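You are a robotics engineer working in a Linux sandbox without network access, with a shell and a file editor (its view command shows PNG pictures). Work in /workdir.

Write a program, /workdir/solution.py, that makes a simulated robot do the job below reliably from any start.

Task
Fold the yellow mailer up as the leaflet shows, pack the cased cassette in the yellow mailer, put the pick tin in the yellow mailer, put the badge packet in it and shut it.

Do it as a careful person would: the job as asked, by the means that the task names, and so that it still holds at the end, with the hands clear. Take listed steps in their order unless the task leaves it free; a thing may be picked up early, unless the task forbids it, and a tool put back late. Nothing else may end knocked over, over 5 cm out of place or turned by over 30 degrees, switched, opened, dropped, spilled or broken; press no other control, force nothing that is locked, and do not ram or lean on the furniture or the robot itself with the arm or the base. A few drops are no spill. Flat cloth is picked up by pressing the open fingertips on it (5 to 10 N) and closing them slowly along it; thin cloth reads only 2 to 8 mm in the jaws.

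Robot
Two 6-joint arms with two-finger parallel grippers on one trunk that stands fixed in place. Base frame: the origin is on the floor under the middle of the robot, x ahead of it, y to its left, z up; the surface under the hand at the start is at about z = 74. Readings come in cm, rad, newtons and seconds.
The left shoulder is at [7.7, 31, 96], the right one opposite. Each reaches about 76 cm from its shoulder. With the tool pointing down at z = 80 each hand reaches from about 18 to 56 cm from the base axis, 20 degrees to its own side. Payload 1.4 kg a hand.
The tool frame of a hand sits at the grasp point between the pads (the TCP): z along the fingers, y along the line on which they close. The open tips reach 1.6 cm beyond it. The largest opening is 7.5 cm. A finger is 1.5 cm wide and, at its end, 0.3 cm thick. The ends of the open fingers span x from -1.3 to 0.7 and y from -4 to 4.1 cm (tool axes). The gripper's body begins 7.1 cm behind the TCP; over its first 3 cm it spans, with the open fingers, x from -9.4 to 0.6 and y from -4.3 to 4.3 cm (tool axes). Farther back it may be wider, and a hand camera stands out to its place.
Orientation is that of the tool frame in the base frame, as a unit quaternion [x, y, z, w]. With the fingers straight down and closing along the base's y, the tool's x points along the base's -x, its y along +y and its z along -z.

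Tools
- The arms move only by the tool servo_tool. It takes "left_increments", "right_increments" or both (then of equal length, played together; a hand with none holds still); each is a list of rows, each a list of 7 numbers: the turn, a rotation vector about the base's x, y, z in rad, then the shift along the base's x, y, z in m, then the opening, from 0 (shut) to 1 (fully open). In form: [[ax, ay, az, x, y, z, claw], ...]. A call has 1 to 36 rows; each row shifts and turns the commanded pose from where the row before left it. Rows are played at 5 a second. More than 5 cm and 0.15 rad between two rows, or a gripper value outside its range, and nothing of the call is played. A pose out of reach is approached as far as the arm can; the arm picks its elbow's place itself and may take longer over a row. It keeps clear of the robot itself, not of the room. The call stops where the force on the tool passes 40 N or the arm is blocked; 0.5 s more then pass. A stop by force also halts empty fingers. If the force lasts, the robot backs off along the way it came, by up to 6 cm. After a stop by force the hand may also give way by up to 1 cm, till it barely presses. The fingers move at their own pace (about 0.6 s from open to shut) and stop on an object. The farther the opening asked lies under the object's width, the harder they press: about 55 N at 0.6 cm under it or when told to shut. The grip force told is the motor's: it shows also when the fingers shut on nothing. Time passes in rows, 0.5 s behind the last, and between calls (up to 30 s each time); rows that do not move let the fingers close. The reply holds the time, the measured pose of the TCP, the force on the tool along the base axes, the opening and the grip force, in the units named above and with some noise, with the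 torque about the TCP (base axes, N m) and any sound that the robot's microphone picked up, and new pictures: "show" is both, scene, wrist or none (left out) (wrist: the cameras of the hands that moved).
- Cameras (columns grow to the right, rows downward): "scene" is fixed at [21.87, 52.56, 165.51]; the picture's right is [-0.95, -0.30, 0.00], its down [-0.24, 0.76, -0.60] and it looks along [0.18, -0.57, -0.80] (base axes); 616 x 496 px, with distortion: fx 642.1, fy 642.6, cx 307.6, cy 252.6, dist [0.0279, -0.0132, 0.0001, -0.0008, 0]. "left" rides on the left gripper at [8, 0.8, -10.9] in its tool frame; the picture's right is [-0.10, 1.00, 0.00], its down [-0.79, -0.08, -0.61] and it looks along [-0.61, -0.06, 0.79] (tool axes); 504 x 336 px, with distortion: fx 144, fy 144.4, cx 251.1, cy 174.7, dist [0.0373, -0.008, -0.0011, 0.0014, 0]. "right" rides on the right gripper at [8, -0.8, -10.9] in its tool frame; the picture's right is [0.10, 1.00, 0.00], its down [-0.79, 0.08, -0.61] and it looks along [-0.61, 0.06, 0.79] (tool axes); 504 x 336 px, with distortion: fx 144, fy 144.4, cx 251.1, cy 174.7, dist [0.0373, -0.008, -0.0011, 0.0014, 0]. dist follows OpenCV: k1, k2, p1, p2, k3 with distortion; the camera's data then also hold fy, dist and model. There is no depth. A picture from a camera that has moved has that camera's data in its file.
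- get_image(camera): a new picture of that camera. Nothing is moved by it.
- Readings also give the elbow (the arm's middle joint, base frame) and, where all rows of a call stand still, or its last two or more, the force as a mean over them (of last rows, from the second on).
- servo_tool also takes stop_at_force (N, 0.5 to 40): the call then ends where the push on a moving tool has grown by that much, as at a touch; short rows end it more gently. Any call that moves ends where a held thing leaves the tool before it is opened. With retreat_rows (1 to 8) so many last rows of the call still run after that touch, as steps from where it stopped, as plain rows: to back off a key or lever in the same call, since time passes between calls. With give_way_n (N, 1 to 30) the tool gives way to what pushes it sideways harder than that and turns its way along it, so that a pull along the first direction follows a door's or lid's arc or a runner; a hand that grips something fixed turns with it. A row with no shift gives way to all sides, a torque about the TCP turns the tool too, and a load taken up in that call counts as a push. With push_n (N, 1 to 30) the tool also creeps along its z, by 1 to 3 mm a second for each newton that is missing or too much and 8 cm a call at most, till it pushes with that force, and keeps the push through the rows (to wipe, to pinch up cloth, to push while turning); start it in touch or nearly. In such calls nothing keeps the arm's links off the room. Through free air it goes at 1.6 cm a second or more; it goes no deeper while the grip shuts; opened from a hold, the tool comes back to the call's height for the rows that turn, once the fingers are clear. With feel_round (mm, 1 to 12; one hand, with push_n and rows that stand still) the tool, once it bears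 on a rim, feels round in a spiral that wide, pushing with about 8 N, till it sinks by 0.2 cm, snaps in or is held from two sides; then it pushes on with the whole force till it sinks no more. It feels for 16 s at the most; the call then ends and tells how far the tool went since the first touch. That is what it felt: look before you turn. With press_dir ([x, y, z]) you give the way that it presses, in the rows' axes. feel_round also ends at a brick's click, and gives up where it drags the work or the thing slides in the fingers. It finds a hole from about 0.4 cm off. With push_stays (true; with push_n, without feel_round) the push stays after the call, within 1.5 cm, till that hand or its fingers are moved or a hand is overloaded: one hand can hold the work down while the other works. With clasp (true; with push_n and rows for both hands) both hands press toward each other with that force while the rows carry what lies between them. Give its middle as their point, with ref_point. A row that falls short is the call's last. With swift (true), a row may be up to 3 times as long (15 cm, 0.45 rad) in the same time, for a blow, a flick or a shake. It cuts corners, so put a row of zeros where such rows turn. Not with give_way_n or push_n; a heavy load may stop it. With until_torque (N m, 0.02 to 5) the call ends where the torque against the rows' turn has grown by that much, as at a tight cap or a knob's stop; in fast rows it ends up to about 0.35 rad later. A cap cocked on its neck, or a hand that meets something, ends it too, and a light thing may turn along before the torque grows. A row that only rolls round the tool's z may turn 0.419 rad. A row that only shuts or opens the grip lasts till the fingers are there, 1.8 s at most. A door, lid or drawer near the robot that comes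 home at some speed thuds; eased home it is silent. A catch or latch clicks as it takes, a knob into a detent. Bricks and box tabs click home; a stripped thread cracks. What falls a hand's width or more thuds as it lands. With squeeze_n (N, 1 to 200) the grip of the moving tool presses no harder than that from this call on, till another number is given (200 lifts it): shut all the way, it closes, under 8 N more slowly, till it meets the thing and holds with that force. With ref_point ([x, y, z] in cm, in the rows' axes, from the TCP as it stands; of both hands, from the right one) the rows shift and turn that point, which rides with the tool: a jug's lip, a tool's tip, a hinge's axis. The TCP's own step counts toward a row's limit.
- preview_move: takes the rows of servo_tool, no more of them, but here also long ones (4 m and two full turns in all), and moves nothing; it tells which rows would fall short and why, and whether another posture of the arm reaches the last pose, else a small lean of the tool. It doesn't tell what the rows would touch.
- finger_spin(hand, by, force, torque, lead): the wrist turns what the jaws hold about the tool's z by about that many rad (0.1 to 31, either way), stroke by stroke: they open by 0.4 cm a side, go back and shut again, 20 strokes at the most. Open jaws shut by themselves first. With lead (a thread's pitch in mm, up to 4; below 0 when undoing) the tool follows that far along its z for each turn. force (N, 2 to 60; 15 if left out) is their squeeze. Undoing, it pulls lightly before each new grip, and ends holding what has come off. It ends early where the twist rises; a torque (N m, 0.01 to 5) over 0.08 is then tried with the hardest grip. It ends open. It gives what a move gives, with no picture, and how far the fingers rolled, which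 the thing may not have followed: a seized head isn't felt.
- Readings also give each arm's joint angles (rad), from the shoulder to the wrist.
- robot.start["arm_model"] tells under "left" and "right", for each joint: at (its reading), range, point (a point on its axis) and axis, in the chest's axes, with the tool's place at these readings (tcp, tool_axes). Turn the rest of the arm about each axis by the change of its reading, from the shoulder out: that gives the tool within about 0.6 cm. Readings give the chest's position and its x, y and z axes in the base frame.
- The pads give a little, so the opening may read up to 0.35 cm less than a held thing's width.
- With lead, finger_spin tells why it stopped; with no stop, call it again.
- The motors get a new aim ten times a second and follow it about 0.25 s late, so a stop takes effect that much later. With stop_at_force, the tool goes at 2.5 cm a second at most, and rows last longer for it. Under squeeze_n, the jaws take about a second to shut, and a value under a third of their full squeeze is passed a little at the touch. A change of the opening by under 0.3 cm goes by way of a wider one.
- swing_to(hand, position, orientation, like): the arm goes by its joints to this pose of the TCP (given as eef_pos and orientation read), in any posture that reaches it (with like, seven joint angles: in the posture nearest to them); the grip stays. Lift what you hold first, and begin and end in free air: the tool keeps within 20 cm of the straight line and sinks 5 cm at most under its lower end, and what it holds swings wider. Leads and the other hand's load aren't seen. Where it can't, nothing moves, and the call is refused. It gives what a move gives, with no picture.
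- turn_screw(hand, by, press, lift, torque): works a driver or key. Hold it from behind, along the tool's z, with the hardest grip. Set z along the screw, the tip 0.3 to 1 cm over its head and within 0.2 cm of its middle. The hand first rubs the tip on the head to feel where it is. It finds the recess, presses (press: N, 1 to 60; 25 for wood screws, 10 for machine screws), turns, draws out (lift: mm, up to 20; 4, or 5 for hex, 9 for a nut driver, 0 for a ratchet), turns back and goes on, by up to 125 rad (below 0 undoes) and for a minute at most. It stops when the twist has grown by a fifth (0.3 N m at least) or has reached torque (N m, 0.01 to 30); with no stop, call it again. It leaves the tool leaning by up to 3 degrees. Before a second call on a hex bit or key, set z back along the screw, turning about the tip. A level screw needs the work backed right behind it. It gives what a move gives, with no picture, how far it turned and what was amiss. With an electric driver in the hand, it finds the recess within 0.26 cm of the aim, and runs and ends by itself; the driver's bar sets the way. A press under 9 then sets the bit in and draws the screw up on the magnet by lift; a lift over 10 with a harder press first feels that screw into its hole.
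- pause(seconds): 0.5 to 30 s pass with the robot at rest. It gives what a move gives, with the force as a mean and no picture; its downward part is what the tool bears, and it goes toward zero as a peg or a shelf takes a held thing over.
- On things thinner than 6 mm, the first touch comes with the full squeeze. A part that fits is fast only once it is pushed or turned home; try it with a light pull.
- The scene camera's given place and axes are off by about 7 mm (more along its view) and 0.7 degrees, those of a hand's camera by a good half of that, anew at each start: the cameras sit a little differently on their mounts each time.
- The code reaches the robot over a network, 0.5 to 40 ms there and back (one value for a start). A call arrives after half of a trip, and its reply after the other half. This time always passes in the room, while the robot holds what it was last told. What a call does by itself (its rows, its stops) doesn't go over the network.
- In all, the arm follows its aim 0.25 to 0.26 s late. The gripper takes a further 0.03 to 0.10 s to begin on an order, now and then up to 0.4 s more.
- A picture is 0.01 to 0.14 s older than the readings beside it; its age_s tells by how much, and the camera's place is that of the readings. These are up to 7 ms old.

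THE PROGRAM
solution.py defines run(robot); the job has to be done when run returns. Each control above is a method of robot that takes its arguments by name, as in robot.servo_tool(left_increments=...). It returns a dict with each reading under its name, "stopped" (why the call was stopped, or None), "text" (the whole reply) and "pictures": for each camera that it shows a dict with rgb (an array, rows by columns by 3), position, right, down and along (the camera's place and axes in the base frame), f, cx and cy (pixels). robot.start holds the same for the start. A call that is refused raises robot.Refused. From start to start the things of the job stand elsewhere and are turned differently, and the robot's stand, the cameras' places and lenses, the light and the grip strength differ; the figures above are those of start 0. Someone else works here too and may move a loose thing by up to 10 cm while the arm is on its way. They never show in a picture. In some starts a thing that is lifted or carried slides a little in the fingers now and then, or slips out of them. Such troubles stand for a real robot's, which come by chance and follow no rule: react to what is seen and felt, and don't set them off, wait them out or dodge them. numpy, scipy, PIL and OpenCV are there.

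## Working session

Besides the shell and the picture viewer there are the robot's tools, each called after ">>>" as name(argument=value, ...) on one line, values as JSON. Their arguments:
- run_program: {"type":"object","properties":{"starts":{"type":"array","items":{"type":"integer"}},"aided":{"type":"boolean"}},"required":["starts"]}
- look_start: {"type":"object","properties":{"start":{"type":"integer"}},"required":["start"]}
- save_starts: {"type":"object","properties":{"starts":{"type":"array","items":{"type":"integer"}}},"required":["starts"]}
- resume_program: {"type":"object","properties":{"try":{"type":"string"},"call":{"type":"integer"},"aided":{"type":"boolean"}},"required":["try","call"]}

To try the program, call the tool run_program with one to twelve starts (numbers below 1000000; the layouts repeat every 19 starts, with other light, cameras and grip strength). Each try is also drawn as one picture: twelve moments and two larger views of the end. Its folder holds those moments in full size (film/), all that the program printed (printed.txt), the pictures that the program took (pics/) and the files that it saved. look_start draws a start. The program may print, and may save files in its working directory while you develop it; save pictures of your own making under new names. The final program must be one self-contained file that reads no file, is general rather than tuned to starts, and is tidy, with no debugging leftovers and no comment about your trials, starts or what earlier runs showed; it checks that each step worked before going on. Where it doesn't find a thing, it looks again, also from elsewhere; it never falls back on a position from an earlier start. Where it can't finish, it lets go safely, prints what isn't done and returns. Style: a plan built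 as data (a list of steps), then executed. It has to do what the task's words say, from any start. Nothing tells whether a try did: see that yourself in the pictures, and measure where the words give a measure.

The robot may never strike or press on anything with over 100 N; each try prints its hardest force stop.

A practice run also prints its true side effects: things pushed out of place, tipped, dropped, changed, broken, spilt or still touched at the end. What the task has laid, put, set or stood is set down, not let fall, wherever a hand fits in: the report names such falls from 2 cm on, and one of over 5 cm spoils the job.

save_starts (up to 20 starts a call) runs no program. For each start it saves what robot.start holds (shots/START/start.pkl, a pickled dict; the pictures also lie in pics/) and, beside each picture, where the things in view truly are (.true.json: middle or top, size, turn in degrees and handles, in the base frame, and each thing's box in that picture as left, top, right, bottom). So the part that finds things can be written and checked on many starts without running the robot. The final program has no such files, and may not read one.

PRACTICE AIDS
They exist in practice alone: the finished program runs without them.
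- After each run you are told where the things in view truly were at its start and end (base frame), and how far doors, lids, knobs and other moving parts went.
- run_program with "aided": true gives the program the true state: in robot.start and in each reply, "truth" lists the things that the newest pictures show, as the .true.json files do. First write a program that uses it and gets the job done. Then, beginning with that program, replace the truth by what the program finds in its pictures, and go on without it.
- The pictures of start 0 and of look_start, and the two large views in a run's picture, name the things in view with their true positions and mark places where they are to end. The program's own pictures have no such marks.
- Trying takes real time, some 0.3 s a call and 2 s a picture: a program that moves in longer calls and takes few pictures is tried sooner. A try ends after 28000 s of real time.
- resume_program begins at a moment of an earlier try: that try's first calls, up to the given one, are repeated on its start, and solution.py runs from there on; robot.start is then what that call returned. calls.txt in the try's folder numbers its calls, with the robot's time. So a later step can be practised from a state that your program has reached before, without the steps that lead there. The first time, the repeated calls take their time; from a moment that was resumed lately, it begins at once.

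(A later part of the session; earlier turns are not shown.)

```bash
cd /workdir; cat dev/c_model.py dev/d_sight.py; cat lg.sh w.sh ed.py st.py dr.sh
```

```text
# ---------------------------------------------------------------- the mailer
# Its frame has the origin under the middle of the base, x to the right and y toward the lid.
# The base's own fold angle tells how far the weight of the lid has rocked the mailer back.

CARD = 0.3


def mirrored(half):
    return half + [(-x, y) for x, y in half[::-1]]


def cut_pattern():
    """Each panel's parent, the way it sticks out, its crease's distance that way, and its flat outline."""
    panels = {
        "base": (None, -Y, -5.9, mirrored([(9.32, -5.9), (9.32, 5.9)])),
        "front wall": ("base", -Y, 5.9, mirrored([(0.2, -12.1), (0.8, -12.4), (1.1, -13.15), (9, -13.15), (9, -5.9)])),
        "back wall": ("base", Y, 5.9, mirrored([(9, 5.9), (9, 13.2)])),
        "lid": ("back wall", Y, 13.2, mirrored([(8.3, 13.2), (8.3, 24.75)])),
        "tuck": ("lid", Y, 24.75, mirrored([(7.85, 24.75), (7.8, 29.5), (7.5, 30.5), (6.8, 31.2), (5.8, 31.55)])),
    }
    ear = [(9, 6.2), (14, 6.2), (14.35, 6.6), (14.35, 11.4), (11.9, 12.8), (9, 13)]
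    inner = [(17.32, -5.6), (24.25, -5.35), (24.25, -4.1), (24.55, -4.1), (24.55, -2.1), (24.25, -2.1)]
    wing = [(8.18, 13.45), (9.5, 13.7), (10.7, 14.3), (12, 15.3), (13.3, 16.7), (14.6, 18.3), (14.6, 21.75),
            (8.18, 24.1)]
    for side, sign in SIDES.items():
        for name, parent, crease, outline in [
            ("front ear", "front wall", 9, [(x, -y) for x, y in ear[::-1]]),
            ("back ear", "back wall", 9, ear),
            ("outer wall", "base", 9.32, [(9.32, -6), (16.63, -6), (16.63, 6), (9.32, 6)]),
            ("wall top", f"{side} outer wall", 16.63, [(16.63, -5.65), (17.32, -5.65), (17.32, 5.65), (16.63, 5.65)]),
            ("inner wall", f"{side} wall top", 17.32, inner + [(x, -y) for x, y in inner[::-1]]),
            ("lid wing", "lid", 8.18, wing),
        ]:
            panels[f"{side} {name}"] = (parent, sign * X, crease, [(sign * x, y) for x, y in outline[::sign]])
    return panels


PANELS = cut_pattern()


def placement(name, folds):
    """Takes a panel from its place in the flat blank to its place under these fold angles."""
    if name is None:
        return np.eye(4)
    parent, outward, crease, _ = PANELS[name]
    return placement(parent, folds) @ about(outward * crease + Z * CARD / 2, np.cross(outward, Z), folds.get(name, 0))


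def spot(name, folds, x, y, z=0.0):
    """Where a point of a panel gets to; z is 0 on its outer face."""
    return carry(placement(name, folds), [x, y, z])


# ---------------------------------------------------------------- pictures

def beads(*rods):
    """Rows of (x, y, z, radius) strung along rods, each given by its two end balls."""
    return np.vstack([np.linspace(a, b, 2 + int(np.linalg.norm(np.subtract(a, b)[:3]) / min(a[3], b[3])))
                      for a, b in rods])


def arm_balls(arm, pose, opening):
    """Balls that cover an arm whose tool is at this pose."""
    joints, axes = arm.links(arm.solve(arm.command_for(pose))[0])[:2]
    motor = joints[4] + 6.5 * np.sign(arm.axes[4, 0]) * axes[4]
    links = beads(*[([*a, 6.0], [*b, 5.5]) for a, b in zip(joints[:3], joints[1:4])],
                  ([*joints[3], 4.5], [*motor, 4.5]), ([*joints[4], 4.0], [*motor, 4.5]))
    rods = [((-4.4, 0, -11, 3.6), (-4.4, 0, -21, 4.0)), ((0, 0, -11, 1.2), (8, 0, -11, 1.2)),
            ((8, -0.8, -11, 2.2), (8, 0.8, -11, 2.2))]
    rods += [((x, -3.6, -8.3, 2.3), (x, 3.6, -8.3, 2.3)) for x in (-1, -4.4, -7.8)]
    rods += [((0, sign * (opening / 2 + 0.2), 1.1, 1.0), (x, sign * (opening / 2 + 1.3), -6.2, 2.0))
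             for sign in (-1, 1) for x in (-0.5, -3.5, -6.5)]
    hand = beads(*rods)
    return np.vstack([links, np.c_[carry(pose, hand[:, :3]), hand[:, 3]]])


def robot_balls(hands):
    """Balls that cover the robot, to tell which parts of a picture it hides."""
    shelf = beads(*[((x, -40, 83.2, 4.8), (x, 40, 83.2, 4.8)) for x in (12.7, 6, -1)])
    return np.vstack([shelf, *[arm_balls(hands.arm[side], hands.pose(side), hands.width(side)) for side in SIDES]])


class View:
    """A picture with its camera, and how the errors of arms and mounts displace that camera."""

    COARSE = 4

    def __init__(self, picture, slope, errors, balls):
        self.rgb = cv2.GaussianBlur(picture["rgb"].astype(np.float32), (0, 0), 0.6)
        self.given = frame(picture["position"], np.c_[picture["right"], picture["down"], picture["along"]])
        self.lens = np.array([[picture["f"], 0, picture["cx"]], [0, picture["fy"], picture["cy"]], [0, 0, 1]])
        self.dist = np.array(picture["dist"], float)
        self.slope = slope
        self.displace(slope @ errors)
        green, blue = self.rgb[..., 1], self.rgb[..., 2]
        yellow = (np.minimum(green, self.rgb[..., 0]) - blue) / (green + 12)
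        self.layers = np.dstack([yellow, np.log(green + 12), self.clear_range(balls)])
        some = self.rgb[::6, ::6].reshape(-1, 3)
        grey = some[(some.min(1) > 0.62 * some.max(1)) & (some.min(1) > 50) & (some.max(1) < 245)]
        white = np.median(np.r_[grey / grey[:, 1:2], np.ones((20, 3))], 0)
        self.hsv = cv2.cvtColor((self.rgb / white / 255).astype(np.float32), cv2.COLOR_RGB2HSV)

    def displace(self, six):
        self.pose = frame(self.given[:3, 3] + six[:3], spin(six[3:]) @ self.given[:3, :3])
        self.eye = self.pose[:3, 3]

    def rays(self, pixels):
        flat = cv2.undistortPoints(np.asarray(pixels, float).reshape(-1, 1, 2), self.lens, self.dist)[:, 0]
        rays = np.c_[flat, np.ones(len(flat))] @ self.pose[:3, :3].T
        return rays / np.linalg.norm(rays, axis=1, keepdims=True)

    def pixels(self, points):
        """Where points show in the picture; far outside it if they are not in front of the lens."""
        local = carry(invert(self.pose), points)
        depth = np.maximum(local[..., 2], 1e-3)
        x, y = local[..., 0] / depth, local[..., 1] / depth
        k1, k2, p1, p2, _ = self.dist
        r2 = x * x + y * y
        radial = 1 + k1 * r2 + k2 * r2 * r2
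        flat = np.stack([x * radial + 2 * p1 * x * y + p2 * (r2 + 2 * x * x),
                         y * radial + 2 * p2 * x * y + p1 * (r2 + 2 * y * y)], -1)
        limit = 1.1 * np.sum((self.lens[:2, 2] / self.lens[0, 0]) ** 2)
        return np.where((r2 < limit)[..., None], flat * np.diag(self.lens)[:2] + self.lens[:2, 2], -1e4)

    def clear_range(self, balls):
        """For each pixel, how far the camera sees before the robot is in the way."""
        height, width = self.rgb.shape[:2]
        grid = (np.mgrid[:height // self.COARSE, :width // self.COARSE] + 0.5) * self.COARSE - 0.5
        rays = self.rays(np.dstack(grid[::-1]))
        clear = np.full(len(rays), 500.0)
        for *centre, radius in balls:
            centre = centre - self.eye
            distance = np.linalg.norm(centre)
            if distance > radius + 2.5:
                covered = rays @ centre > np.sqrt(distance ** 2 - radius ** 2)
                clear[covered] = np.minimum(clear[covered], distance - radius / 2)
        clear = clear.reshape(grid.shape[1:]).astype(np.float32)
        return cv2.resize(clear, (width, height), interpolation=cv2.INTER_NEAREST)

    def sample(self, pixels, layers=None):
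        pixels = pixels.astype(np.float32)
        return cv2.remap(self.layers if layers is None else layers, pixels[..., 0], pixels[..., 1], cv2.INTER_LINEAR)


# ---------------------------------------------------------------- finding the mailer

class Outline:
    """Points along the edges of all panels, and a map that tells which panel lies where in the blank."""

    SCALE, MARGIN = 10, 36
    NAMES = list(PANELS)
    GRID = np.array([[x, y, 0] for x in np.arange(-24, 25, 3) for y in np.arange(-12, 32, 2.5)], float)

    def __init__(self):
        self.map = np.full([2 * self.SCALE * self.MARGIN] * 2, 255, np.uint8)
        owner, points, tangents = [], [], []
        for index, (_, _, _, corners) in enumerate(PANELS.values()):
            corners = np.array(corners, float)
            cv2.fillPoly(self.map, [np.round((corners + self.MARGIN) * self.SCALE).astype(np.int32)], index)
            for a, b in zip(corners, np.roll(corners, -1, 0)):
                count = int(np.linalg.norm(b - a) / 0.8)
                for share in (np.arange(count) + 0.5) / max(count, 1):
                    owner.append(index)
                    points.append([*(a + share * (b - a)), CARD / 2])
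                    tangents.append([*unit(b - a), 0])
        self.owner, self.points, self.tangents = np.array(owner), np.array(points), np.array(tangents)
        self.hangs_on = np.eye(len(PANELS), dtype=bool)
        for index, (parent, *_) in enumerate(PANELS.values()):
            if parent:
                self.hangs_on[index] |= self.hangs_on[self.NAMES.index(parent)]

    def panel_at(self, xy):
        cells = np.clip(np.round((xy + self.MARGIN) * self.SCALE), 0, len(self.map) - 1).astype(int)
        return self.map[cells[..., 1], cells[..., 0]]

    def first_hit(self, poses, eye, targets):
        """The first panel on the way from the eye through each target, and how far past the target it is."""
        rotations = poses[:, :3, :3]
        origins = np.einsum("kji,kj->ki", rotations, eye - poses[:, :3, 3])[:, None]
        rays = (targets - eye) @ rotations
        share = (CARD / 2 - origins[..., 2]) / (rays[..., 2] + 1e-9)
        hit = self.panel_at(origins[..., :2] + share[..., None] * rays[..., :2]) == np.arange(len(poses))[:, None]
        share = np.where(hit & (share > 0), share, np.inf)
        return share.argmin(0), (share.min(0) - 1) * np.linalg.norm(targets - eye, axis=1)

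    def edges(self, poses, eye, among=None):
        """Visible edge points: their panel, place, the way across the edge, and whether no card is behind."""
        chosen = slice(None) if among is None else among[self.owner]
        owner = self.owner[chosen]
        rotations = poses[owner, :3, :3]
        points = np.einsum("nij,nj->ni", rotations, self.points[chosen]) + poses[owner, :3, 3]
        tangents = np.einsum("nij,nj->ni", rotations, self.tangents[chosen])
        normals = rotations[:, :, 2]
        across = np.cross(tangents, points - eye)
        broadside = np.linalg.norm(across, axis=1) / np.linalg.norm(points - eye, axis=1)
        across /= np.linalg.norm(across, axis=1, keepdims=True)
        across *= np.sign((across * np.cross(tangents, normals)).sum(1))[:, None]
        inner = points - 0.1 * across
        points = points + CARD / 2 * normals * np.clip(4 * (across * normals).sum(1), -1, 1)[:, None]
        behind, beyond = self.first_hit(poses, eye, points + 0.3 * across)
        level = (abs((poses[behind, :3, 2] * normals).sum(1)) > 0.95) & (abs(beyond) < 1.5)
        seen = (self.first_hit(poses, eye, inner)[1] > -0.5) & (beyond > -0.7) & ~level & (broadside > 0.3)
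        return owner[seen], points[seen], across[seen], np.isinf(beyond[seen])


def edge_profiles(view, points, across, free, reach):
    """Searches across each edge point: offsets in cm, edge strength at each, and the pixels to a cm."""
    centre = view.pixels(points)
    step = (view.pixels(points + 0.02 * across) - centre) / 0.02
    scale = np.linalg.norm(step, axis=1, keepdims=True) + 1e-6
    span = np.clip(scale * reach, 2.0, 45.0)
    offsets = np.linspace(-1, 1, 25) * span
    half = np.maximum(1.3, span / 12)
    before, after = (view.sample(centre[:, None] + (offsets + shift)[..., None] * (step / scale)[:, None])
                     for shift in (-half, half))
    rim = (before[..., 0] - after[..., 0] - 0.08) / 0.25 * (before[..., 0] > 0.45)
    fold = (abs(before[..., 1] - after[..., 1]) - 0.04) / 0.2 * (np.minimum(before, after)[..., 0] > 0.4)
    shown = np.minimum(before, after)[..., 2] > np.linalg.norm(points - view.eye, axis=1)[:, None]
    shown &= shown[:, 12:13]
    return offsets / scale, np.maximum(np.where(free[:, None], rim, fold), 0) * shown, scale[:, 0], shown[:, 12]


class Mailer:
    """What is known of the mailer, and of the errors of arms and cameras, from all pictures so far."""

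    PER_ARM = len(Kinematics.SPREAD)
    WOBBLE = np.r_[[0.09] * 3, np.radians([0.16] * 3)]

    def __init__(self, hands):
        self.hands = hands
        self.outline = Outline()
        self.pose = frame((38, 0, TABLE))
        self.folds, self.locked = dict.fromkeys(PANELS, 0.0), {"base"}
        spread = np.r_[Kinematics.SPREAD, Kinematics.SPREAD, [0.6] * 3, np.radians([0.5] * 3)]
        self.errors, self.certainty = np.zeros(len(spread)), np.diag(spread ** -2.0)

    def columns(self, side):
        first = list(SIDES).index(side) * self.PER_ARM
        return slice(first, first + self.PER_ARM)

    def view(self, camera, picture):
        slope = np.zeros((6, len(self.errors)))
        if camera in SIDES:
            arm = self.hands.arm[camera]
            tool, part = arm.sensitivity(arm.solve(self.hands.read_pose(camera))[0])
            part = lever(picture["position"] - tool[:3, 3]) @ part
            part[:, -6:] = np.kron(np.eye(2), tool[:3, :3])
            slope[:, self.columns(camera)] = part
        else:
            slope[:, -6:] = np.eye(6)
        return View(picture, slope, self.errors, robot_balls(self.hands))

    def covers(self, points):
        """Which points, given in the mailer's frame, lie under the flat blank."""
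        return self.outline.panel_at(points[..., :2]) < 255

    def panel_poses(self, **changed):
        return np.array([self.pose @ placement(name, {**self.folds, **changed}) for name in PANELS])

    def search(self, views, radius, swing):
        """Finds the mailer on the table, within a radius and a turn of where it was, by the yellow in the pictures."""
        owner = self.outline.panel_at(Outline.GRID[:, :2])
        flat, owner = Outline.GRID[owner < 255], owner[owner < 255]
        poses = np.array([placement(name, self.folds) for name in PANELS])[owner]
        points = np.einsum("nij,nj->ni", poses[:, :3, :3], flat) + poses[:, :3, 3]
        for cell, angle in ((2.5, 10), (1, 3)):
            steps = np.arange(-round(radius / cell), round(radius / cell) + 1) * cell
            shifts, best = np.array([[x, y, 0] for x in steps for y in steps]), (-np.inf, None)
            for yaw in np.arange(-round(swing / angle), round(swing / angle) + 1) * angle:
                pose = level(self.pose) @ frame(rotation=turn(Z, yaw))
                places, score = carry(pose, points) + shifts[:, None], 0
                for view in views:
                    seen = view.sample(view.pixels(places))
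                    shown = seen[..., 2] > np.linalg.norm(places - view.eye, axis=2)
                    score = score + (np.clip((seen[..., 0] - 0.55) * 10, -1, 1) * shown).sum(1)
                best = max(best, (score.max(), frame(shifts[score.argmax()]) @ pose), key=lambda entry: entry[0])
            self.pose, radius, swing = best[1], 3, 9

    def track(self, views, doubt, ranges):
        """Fits the pose, known to within doubt, and the folds named in ranges; tells if the pictures bear it out."""
        pose, folds = self.pose, self.folds
        spread = (doubt, doubt, 0.1, 1, 1, 3 * doubt)
        rockings = (0, folds["back wall"]) if 8 < folds["back wall"] < 70 else (0,)
        for radius in (0, 12):
            fits = []
            for rocked in rockings:
                self.pose, self.folds = level(pose), {**folds, "base": rocked}
                if radius:
                    self.search(views, radius, 40)
                loose = self.settle(views, spread, ranges)
                found, count = np.array([self.support([view]) for view in views]).T
                fits.append((found.sum() / (count.sum() + 15), self.pose, self.folds, loose, found > 0.5 * count))
            share, self.pose, self.folds, loose, agrees = max(fits, key=lambda entry: entry[0])
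            if share > 0.55:
                good = [view for view, agreed in zip(views, agrees) if agreed]
                self.errors, self.certainty = self.fit(good, (1, 0.6, 0.4, 0.3), spread, loose)
                for side in SIDES:
                    self.hands.arm[side].error = self.errors[self.columns(side)]
                for view in views:
                    view.displace(view.slope @ self.errors)
                return True
        self.pose, self.folds = pose, folds
        return False

    def settle(self, views, spread, ranges):
        """Fits the sure panels first, then each unsure fold, then all together; returns the slack of the folds."""
        loose = dict.fromkeys(("base", "back wall"), 8) if self.folds["base"] else {}
        ranges = {name: limits for name, limits in ranges.items() if name not in loose}
        sure = ~self.outline.hangs_on[:, [Outline.NAMES.index(name) for name in ranges]].any(1)
        self.fit(views, np.geomspace(1.5 * spread[0] + 0.5, 0.5, int(5 + 2 * spread[0])), spread, loose, sure)
        guesses = [{}]
        if any(PANELS[name][0] in ranges for name in ranges):
            guesses += [dict(zip(ranges, ends)) for ends in zip(*ranges.values())]
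        self.folds.update(max((self.scan(views, ranges, guess) for guess in guesses), key=lambda entry: entry[0])[1])
        loose.update(dict.fromkeys(ranges, 6))
        self.fit(views, (1, 0.7, 0.5, 0.4), spread, loose)
        return loose

    def support(self, views, name=None, **changed):
        """How many of the visible edge points of a panel and those on it lie on an edge, and how many there are."""
        among = self.outline.hangs_on[:, Outline.NAMES.index(name or "base")]
        poses, found, count = self.panel_poses(**changed), 0.0, 0
        for view in views:
            _, points, across, free = self.outline.edges(poses, view.eye, among)
            if len(points):
                offsets, strength, _, shown = edge_profiles(view, points, across, free, 0.3)
                found += (np.minimum(strength, 1) * (1 - 0.3 * np.linspace(-1, 1, 25) ** 2)).max(1).sum()
                count += shown.sum()
        return found, count

    def scan(self, views, ranges, guess):
        """From a guess, finds fold by fold the angles that the pictures bear out best; returns a score and these."""
        folds = dict(guess)
        for name, (low, high) in ranges.items():
            angles = np.arange(low, high + 1, 4.0)
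            found, count = np.array([self.support(views, name, **{**folds, name: angle}) for angle in angles]).T
            folds[name] = angles[np.argmax(found - 0.45 * count - abs(angles - self.folds[name]) / 30)]
        found, count = self.support(views, **folds)
        return found - 0.45 * count, folds

    def fit(self, views, reaches, doubt, loose=(), among=None):
        """Moves pose and folds onto the edges seen, and returns what these tell of the errors."""
        known, first = len(self.errors), 6 + len(PANELS)
        slack = [dict(loose).get(name, 0.05 if name in self.locked else 1.5) for name in PANELS]
        spread = np.r_[doubt[:3], np.radians([*doubt[3:], *slack]), np.ones(known), np.tile(self.WOBBLE, len(views))]
        shared = slice(first, first + known)
        prior = np.diag(spread ** -2.0)
        prior[shared, shared] = self.certainty
        start, start_folds, change = self.pose, np.array(list(self.folds.values())), np.zeros(len(spread))
        for reach in reaches:
            normal, pull, poses = prior.copy(), -prior @ change, self.panel_poses()
            for index, view in enumerate(views):
                own = slice(first + known + 6 * index, first + known + 6 * index + 6)
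                view.displace(view.slope @ (self.errors + change[shared]) + change[own])
                rows, offsets, weights = self.measure(view, poses, reach, among)
                mapping = np.zeros((first + 6, len(spread)))
                mapping[:first, :first] = np.eye(first)
                mapping[first:, shared], mapping[first:, own] = view.slope, np.eye(6)
                normal += mapping.T @ (rows.T * weights @ rows) @ mapping
                pull += mapping.T @ (rows.T * weights @ offsets)
            change += np.linalg.solve(normal, pull)
            self.pose = frame(start[:3, 3] + change[:3], spin(change[3:6]) @ start[:3, :3])
            self.folds = dict(zip(PANELS, start_folds + np.degrees(change[6:first])))
        return self.errors + change[shared], np.linalg.inv(np.linalg.inv(normal)[shared, shared])

    def measure(self, view, poses, reach, among):
        """Offsets of the edges in a picture, their weights, and how pose, folds and camera would move them."""
        owner, points, across, free = self.outline.edges(poses, view.eye, among)
        offsets, strength, scale, _ = edge_profiles(view, points, across, free, reach)
        peak = np.minimum(strength, 1.5) * (1 - 0.6 * np.linspace(-1, 1, 25) ** 2)
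        near = abs(np.arange(25) - peak.argmax(1)[:, None]) <= 1 + 12 / np.clip(scale * reach, 2, 45)[:, None]
        offset = (offsets * near * strength ** 3).sum(1) / ((near * strength ** 3).sum(1) + 1e-9)
        noise = (0.6 / scale) ** 2 + np.where(free, 0.12, 0.3) ** 2 + (0.25 * reach) ** 2
        weights = np.minimum(peak.max(1), 1) / noise / (1 + offset ** 2 / (0.1 * reach ** 2 + (0.8 / scale) ** 2))
        moment = np.cross(points, across)
        hinges = np.zeros((len(points), len(PANELS)))
        for index, (_, outward, crease, _) in enumerate(PANELS.values()):
            axis, pivot = poses[index, :3, :3] @ np.cross(outward, Z), carry(poses[index], outward * crease)
            hinges[:, index] = (moment - np.cross(pivot, across)) @ axis * self.outline.hangs_on[owner, index]
        rows = np.c_[across, moment - np.cross(self.pose[:3, 3], across), hinges,
                     -across, np.cross(view.eye, across) - moment]
        return rows, offset, weights
#!/bin/bash
# lg.sh RUN START FROM [TO]: the log of steps FROM..TO
awk -v a=$3 -v b=${4:-$3} '/^== /{on=($2>=a && $2<=b)} on' /workdir/runs/$1*_start$2/log.txt | sed -E 's/ w0\.0[0-9]//g; s/lag/d/g; s/\. / /g; s/\.\]/]/g; s/ +/ /g; s/\[ /[/g; s/ \]/]/g; s/-0([] ])/0\1/g; s/^([0-9]+) t[0-9]+ [a-z_]+:/\1 /; s/>[a-z_]+:/>/'
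#!/bin/bash
# w.sh RUN START FROM TO N: log without item noise
./lg.sh $1 $2 $3 $4 | sed -E 's/ (cassette|tin|packet)\[[^]]*\]//g; s/ STOP stopped in row/ STOP/; s/\(the readings are.*//' | cut -c1-${6:-250} | head -${5:-60}
def sub(f,*pairs):
    f='/workdir/dev/'+f; s=open(f).read()
    for a,b in pairs:
        assert s.count(a)==1,(f,a,s.count(a))
        s=s.replace(a,b)
    open(f,'w').write(s)
def between(f,a,b,new):
    f='/workdir/dev/'+f; s=open(f).read(); i=s.index(a); j=s.index(b,i) if b else len(s)
    open(f,'w').write(s[:i]+new+s[j:])
# load the state of a run before a step: from st import *; job=load('076',68,5)
import sys,pickle,glob,json,time
for f in sorted(glob.glob('/workdir/dev/[a-i]_*.py')): exec(open(f).read())
np.set_printoptions(precision=1,suppress=True,linewidth=200)
src=open('/workdir/dev/x_dev.py').read(); exec(src[src.index('def short'):src.index('class Spy')]); exec(src[src.index('def restore'):src.index('_track =')])
def load(run,start,k):
    d=glob.glob(f'/workdir/runs/{run}*_start{start}')[0]; st=unplain(pickle.load(open(d+'/states.pkl','rb'))[k])
    s0=pickle.load(open('/workdir/shots/0/start.pkl','rb'))
    class R:
        start={**s0,**st['start']}
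    job=Job(R); restore(job,st); job.truth=st['truth']; return job
#!/bin/bash
cd /workdir; python3 dry.py 0 2 4 6 8 10 12 14 16 18 > /tmp/d1.txt 2>&1 & python3 dry.py 1 3 5 7 9 11 13 15 17 > /tmp/d2.txt 2>&1; wait
cat /tmp/d1.txt /tmp/d2.txt | sed -E 's/\.( |\])/\1/g; s/\[ /[/g; s/  +/ /g; s/ lean 0//g' | sort -n | cut -c1-300
```

```bash
cd /workdir; diff /tmp/dev_077/h_fold.py dev/h_fold.py; cat dev/e_items.py | sed -n 1,60p; nproc
```

```text
52c52
<     job.hold_down("left", -16.5, -2, lean=25, opening=JAWS)
---
>     job.hold_down("left", -16.5, -2, lean=25, opening=JAWS, depth=1.7)
55c55
< def take_back_ear(job):
---
> def take_back_ear(job, least_lean=0):
61c61
<     lean = job.easiest("right", range(0, 40, 5), lambda lean: [at(lean), raised(at(lean), 7)])
---
>     lean = job.easiest("right", np.arange(least_lean, 40, 5), lambda lean: [at(lean), raised(at(lean), 7)])
74c74
<     return take_back_ear(job)
---
>     return take_back_ear(job, least_lean)
153c153
<         point = spot("front wall", {"front wall": angle}, -5, -5.9 - along, inward) - sink * Z
---
>         point = spot("front wall", {"front wall": angle}, -6, -5.9 - along, inward) - sink * Z
176c176
<     job.hold_down("right", 4.6, 3, lean=10, opening=1.5, depth=3.6)
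---
>     job.hold_down("right", 4.6, 3, lean=10, opening=1.5, depth=3.6, asides=[35])
204c204
<     job.hold_down(OTHER[side], -sign * 16.5, 0, opening=JAWS, depth=2.0)
---
>     job.hold_down(OTHER[side], -sign * 16.5, 0, lean=0, opening=JAWS, depth=2.0)
230c230
<     tool, _ = take_back_ear(job)
---
>     tool, _ = take_back_ear(job, np.clip(job.folds["back wall"] - 36, 0, 30))      # leaves room for the left hand
245c245
<     job.go(side, (leaning(x, 0.5, 12, lean), 3.2), (leaning(x, y, z, lean), 3.2), step=2)
---
>     job.go(side, (leaning(x, y - 2, 12, lean), 3.2), (leaning(x, y, z, lean), 3.2), step=2)
376c376
<     take_side_wall(job, "left", 2.5 if job.folds["lid"] < 8 else -1.5, 3.5)
---
>     take_side_wall(job, "left", *((2.5, 3.5) if job.folds["lid"] < 8 else (-2.2, 5)))
391,396d390
< def keep_box_at(job, place):
<     job.look(1.5)
<     if not box_is_at(job, place):
<         move_box(job, place)
< 
< 
410a405,407
> # Where the hands pinch the wings, in the flat blank: at different heights, so that they pass each other.
> WING_PINCH = {"right": (13.3, 20.7), "left": (-12.7, 18.4)}
> 
453c450
<         return put(spot(name, {**start, "lid": lid, name: wing}, sign * 12.68, 20.2, CARD / 2), rotation)
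---
>         return put(spot(name, {**start, "lid": lid, name: wing}, *WING_PINCH[side], CARD / 2), rotation)
457a455,458
>     def way_off(side, lid):
>         clear = backed(hand(side, 90, lid), 3.5)
>         return [hand(side, 90, lid), clear, frame((SIDES[side] * 7, 0, 2)) @ clear @ frame(rotation=turn(Y, 15))]
> 
459,461c460
<         tool = hand(side, 90, low)
<         job.go(side, (tool, 2.5), (backed(tool, 3.5), 2.5), step=1.5)
<         job.go(side, (frame((SIDES[side] * 7, 0, 2)) @ backed(tool, 3.5) @ frame(rotation=turn(Y, 15)), 2.5))
---
>         job.go(side, *[(pose, 2.5) for pose in way_off(side, low)], step=2)
467,469c466,468
<     def note_grips():
<         """Measures the wings, and where on them the hands have got hold."""
<         job.expect("lid", lid, lid - 10, lid + 14)
---
>     def measure_wings():
>         """Measures the wings, and notes where on them the hands have got hold."""
>         job.expect("lid", half, half - 14, half + 10)
471c470
<             job.expect(f"{side} lid wing", 90, 60, 112)
---
>             job.expect(f"{side} lid wing", 91, 60, 112)
474,475c473,474
<             name = f"{side} lid wing"
<             grips[side] = invert(placement(name, job.folds)) @ job.aim(side)
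---
>             grips[side] = invert(placement(f"{side} lid wing", job.folds)) @ job.aim(side)
>         return {side: job.folds[f"{side} lid wing"] for side in SIDES}
477c476,478
<     keep_box_at(job, SHUTTING_PLACE)
---
>     job.look(1.5)
>     if not box_is_at(job, SHUTTING_PLACE):
>         move_box(job, SHUTTING_PLACE)
479c480
<     lid = start["lid"]
---
>     lid, half = start["lid"], max(start["lid"], 102 - start["back wall"])
486,487c487,488
<     both(0, *[(wing, lid) for wing in (15, 30, 45, 60, 75, 86, 93)], step=1.5, rest=2)
<     note_grips()
---
>     both(0, *[(wing, lid) for wing in (15, 30, 45, 60, 72, 84)], (90, (lid + half) / 2), (95, half), step=1.5, rest=2)
>     wings = measure_wings()
489,494c490,499
<         if min(job.folds[f"{side} lid wing"] for side in SIDES) < 89:
<             both(0, (94, lid), step=1, rest=2)
<             note_grips()
<     low = min(job.easiest(side, np.arange(120, 109, -2) - start["back wall"],
<                           lambda angle: [backed(hand(side, 93, angle), back) for back in (0, 3.5)]) for side in SIDES)
<     both(0, *[(93, angle) for angle in np.linspace(lid, low, 5)[1:]], step=0.7, rest=2)
---
>         if min(wings.values()) < 89:
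>             for side in sorted(SIDES, key=wings.get, reverse=True):
>                 poses = [hand(side, wing, job.folds["lid"]) for wing in (95, 92, 90)]
>                 free = next((pose for pose in poses if job.hands.gets_to(side, job.mailer.pose @ pose)), job.aim(side))
>                 job.go(side, (free, 0), step=1, rest=2)
>             wings = measure_wings()
>     low = min(job.easiest(side, np.arange(120, 109, -2) - start["back wall"], lambda angle: way_off(side, angle))
>               for side in SIDES)
>     job.move({side: [(hand(side, min(95, wings[side] + 3), angle), 0) for angle in np.linspace(job.folds["lid"], low, 4)[1:]]
>               for side in SIDES}, step=0.7, rest=2)
513a519,540
> def fork_pose(y, z, lean, opening=JAWS, finger=1):
>     """The right hand, opening toward the lid, with the tip of its front (1) or rear (-1) finger at a place."""
>     rotation = turn(X, lean) @ turn(Y, 20) @ attitude(180)
>     return frame((0, y, z) - rotation @ [0.7, finger * opening / 2, 1.6], rotation)
> 
> 
> def lift_lid(job):
>     """Raises the lid by the edge of the tuck flap, till that flap can swing in over the front wall."""
>     def under(lid, ahead=1.3):
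>         _, y, z = spot("tuck", {**job.folds, "lid": lid}, 0, 31.55)
>         return fork_pose(y + ahead, z - 1.9, 42), JAWS
> 
>     lid = job.folds["lid"]
>     job.go("right", (raised(under(lid, -2)[0], 10), JAWS), under(lid, -2), step=3)
>     job.go("right", *[under(angle) for angle in np.linspace(lid, 36, 6)], under(36, -3), step=1)
>     job.go("right", (raised(job.aim("right"), 7), JAWS))
>     job.stand_by("right")
>     job.expect("lid", 45, 10, 90)
>     job.expect("tuck", 45, 20, 80)
>     job.look(1.5)
> 
> 
519,520d545
<     bias = np.zeros(3)
< 
522,525c547,549
<         rotation = turn(X, lean) @ turn(Y, 20) @ attitude(180)
<         tip = np.array([0.7, finger * opening / 2, 1.6])
<         job.go("right", (frame((0, y, z) + bias - rotation @ tip, rotation), opening), step=step)
<         reached = carry(invert(job.mailer.pose) @ job.hands.pose("right"), tip)
---
>         pose = fork_pose(y, z, lean, opening, finger)
>         job.go("right", (frame(bias) @ pose, opening), step=step)
>         reached = carry(invert(job.mailer.pose) @ job.hands.pose("right") @ invert(pose), (0, y, z))
528c552,555
<     keep_box_at(job, SHUTTING_PLACE)
---
>     bias = np.zeros(3)
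>     job.look(1.5)
>     if job.folds["lid"] + job.folds["back wall"] > 141:
>         lift_lid(job)
536,537c563,564
<     for y, z, lean, opening in ((-4.1, 10.4, 22, 5.6), (-4.2, 9.4, 27, 5.3), (-4.4, 8.4, 32, 5.2)):
<         fork(y, z, lean, opening)
---
>     for values in ((-4.1, 10.4, 22, 5.6), (-4.2, 9.4, 27, 5.3), (-4.4, 8.4, 32, 5.2), (-4.7, 8.3, 22, 5.3), (-5, 8.3, 12, 5.5)):
>         fork(*values)
539,540c566,567
<     for y, z, lean, opening in ((-0.3, 10.5, 20, 6), (-0.4, 10, 5, JAWS), (-0.6, 8.5, 0, JAWS), (-0.6, 6.8, 0, JAWS)):
<         fork(y, z, lean, opening, finger=-1)
---
>     for values in ((0.2, 9.3, 7, 6.3), (-0.2, 8.8, 2), (-0.6, 8, 0), (-0.6, 6.8, 0)):
>         fork(*values, finger=-1)


# ---------------------------------------------------------------- finding the things to pack

class Item:
    """A box-shaped thing of one colour. Its frame is at its middle, with x along it and y across the grip."""

    def __init__(self, name, side, slot, sizes, hue, coloured):
        """The slot is the item's x in the box; it is coloured from its top down to the given depth."""
        self.name, self.side, self.slot, self.sizes, self.hue, self.coloured = name, side, slot, sizes, hue, coloured
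        self.size, self.pose = np.array(sizes[0]), None
        self.stuck = self.lifted = self.packed = False

    def footprint(self, pose, along, across):
        """Points that cover the item at a pose, with these margins."""
        half = self.size[:2] / 2 + (along, across)
        return carry(pose, [(*(half * shares), 0) for shares in product(np.linspace(-1, 1, 7), repeat=2)])

    def covers(self, points, margin):
        return (abs(carry(invert(self.pose), points)[..., :2]) < self.size[:2] / 2 + margin).all(-1)

    def hides(self, points, eye):
        """Which points of the table the item hides from an eye."""
        return np.any([self.covers(points + (eye - points) * height / (eye[2] - TABLE), 0.6)
                       for height in np.arange(1.0, self.size[2] + 1)], axis=0)

    def mask(self, view):
        hue, saturation, value = np.moveaxis(view.hsv, 2, 0)
        centre, width, vivid = self.hue
        vivid = np.where(view.layers[..., 2] < 400, 0.35, vivid)        # the robot's grey can be tinted
        mask = ((abs(wrap(hue - centre)) < width) & (saturation > vivid) & (value > 0.16)).astype(np.uint8)
        for contour in cv2.findContours(mask, cv2.RETR_EXTERNAL, cv2.CHAIN_APPROX_SIMPLE)[0]:
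            cv2.drawContours(mask, [contour], 0, 1, cv2.FILLED)
        return cv2.morphologyEx(mask, cv2.MORPH_CLOSE, np.ones((3, 3), np.uint8)) > 0

    def area_in_box(self, view, box, reach):
        """How many square cm of the item's colour a picture shows in the box, from its front wall to this y."""
        rows, columns = np.nonzero(self.mask(view))
        if not len(rows):
            return 0.0
        eye, rays = carry(invert(box), view.eye), view.rays(np.c_[columns, rows])
        local = rays @ box[:3, :3]
        rim, floor = ((z - eye[2]) / np.minimum(local[:, 2:], -1e-3) for z in (7.4, 1.9))
        inside = (abs(eye + rim * local)[:, :2] < (8.4, 5.8)).all(1) & ((eye + floor * local)[:, 1] < reach)
        return np.sum(((floor[:, 0] / view.lens[0, 0]) ** 2 * (rays @ view.pose[:3, 2]) ** 3)[inside])

    def evidence(self, view, mask, centre):
        """Rays through the unhidden pixels round a place, and which of these pixels have the item's colour."""
        distance = np.linalg.norm(centre - view.eye)
        corners = view.pixels(centre + 0.62 * self.size[0] * np.array(list(product((-1, 1), repeat=3))))
        corners = corners[corners[:, 0] > -5e3]
        if len(corners) < 4:
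            return np.zeros((0, 3)), np.zeros(0, bool)
        low, high = (np.clip(edge, 0, mask.shape[::-1]).astype(int) for edge in (corners.min(0), corners.max(0)))
        stride = 1 + int(np.sqrt(np.prod(high - low) / 4000))
        rows, columns = np.mgrid[low[1]:high[1]:stride, low[0]:high[0]:stride].reshape(2, -1)
        shown = (view.layers[rows, columns, 2] > distance + 3) | mask[rows, columns]
        rows, columns = rows[shown], columns[shown]
        rays = view.rays(np.c_[columns, rows]) if len(rows) else np.zeros((0, 3))
        near = np.linalg.norm(np.cross(rays, centre - view.eye), axis=1) < 0.5 * self.size[0] + 3.5
2
```

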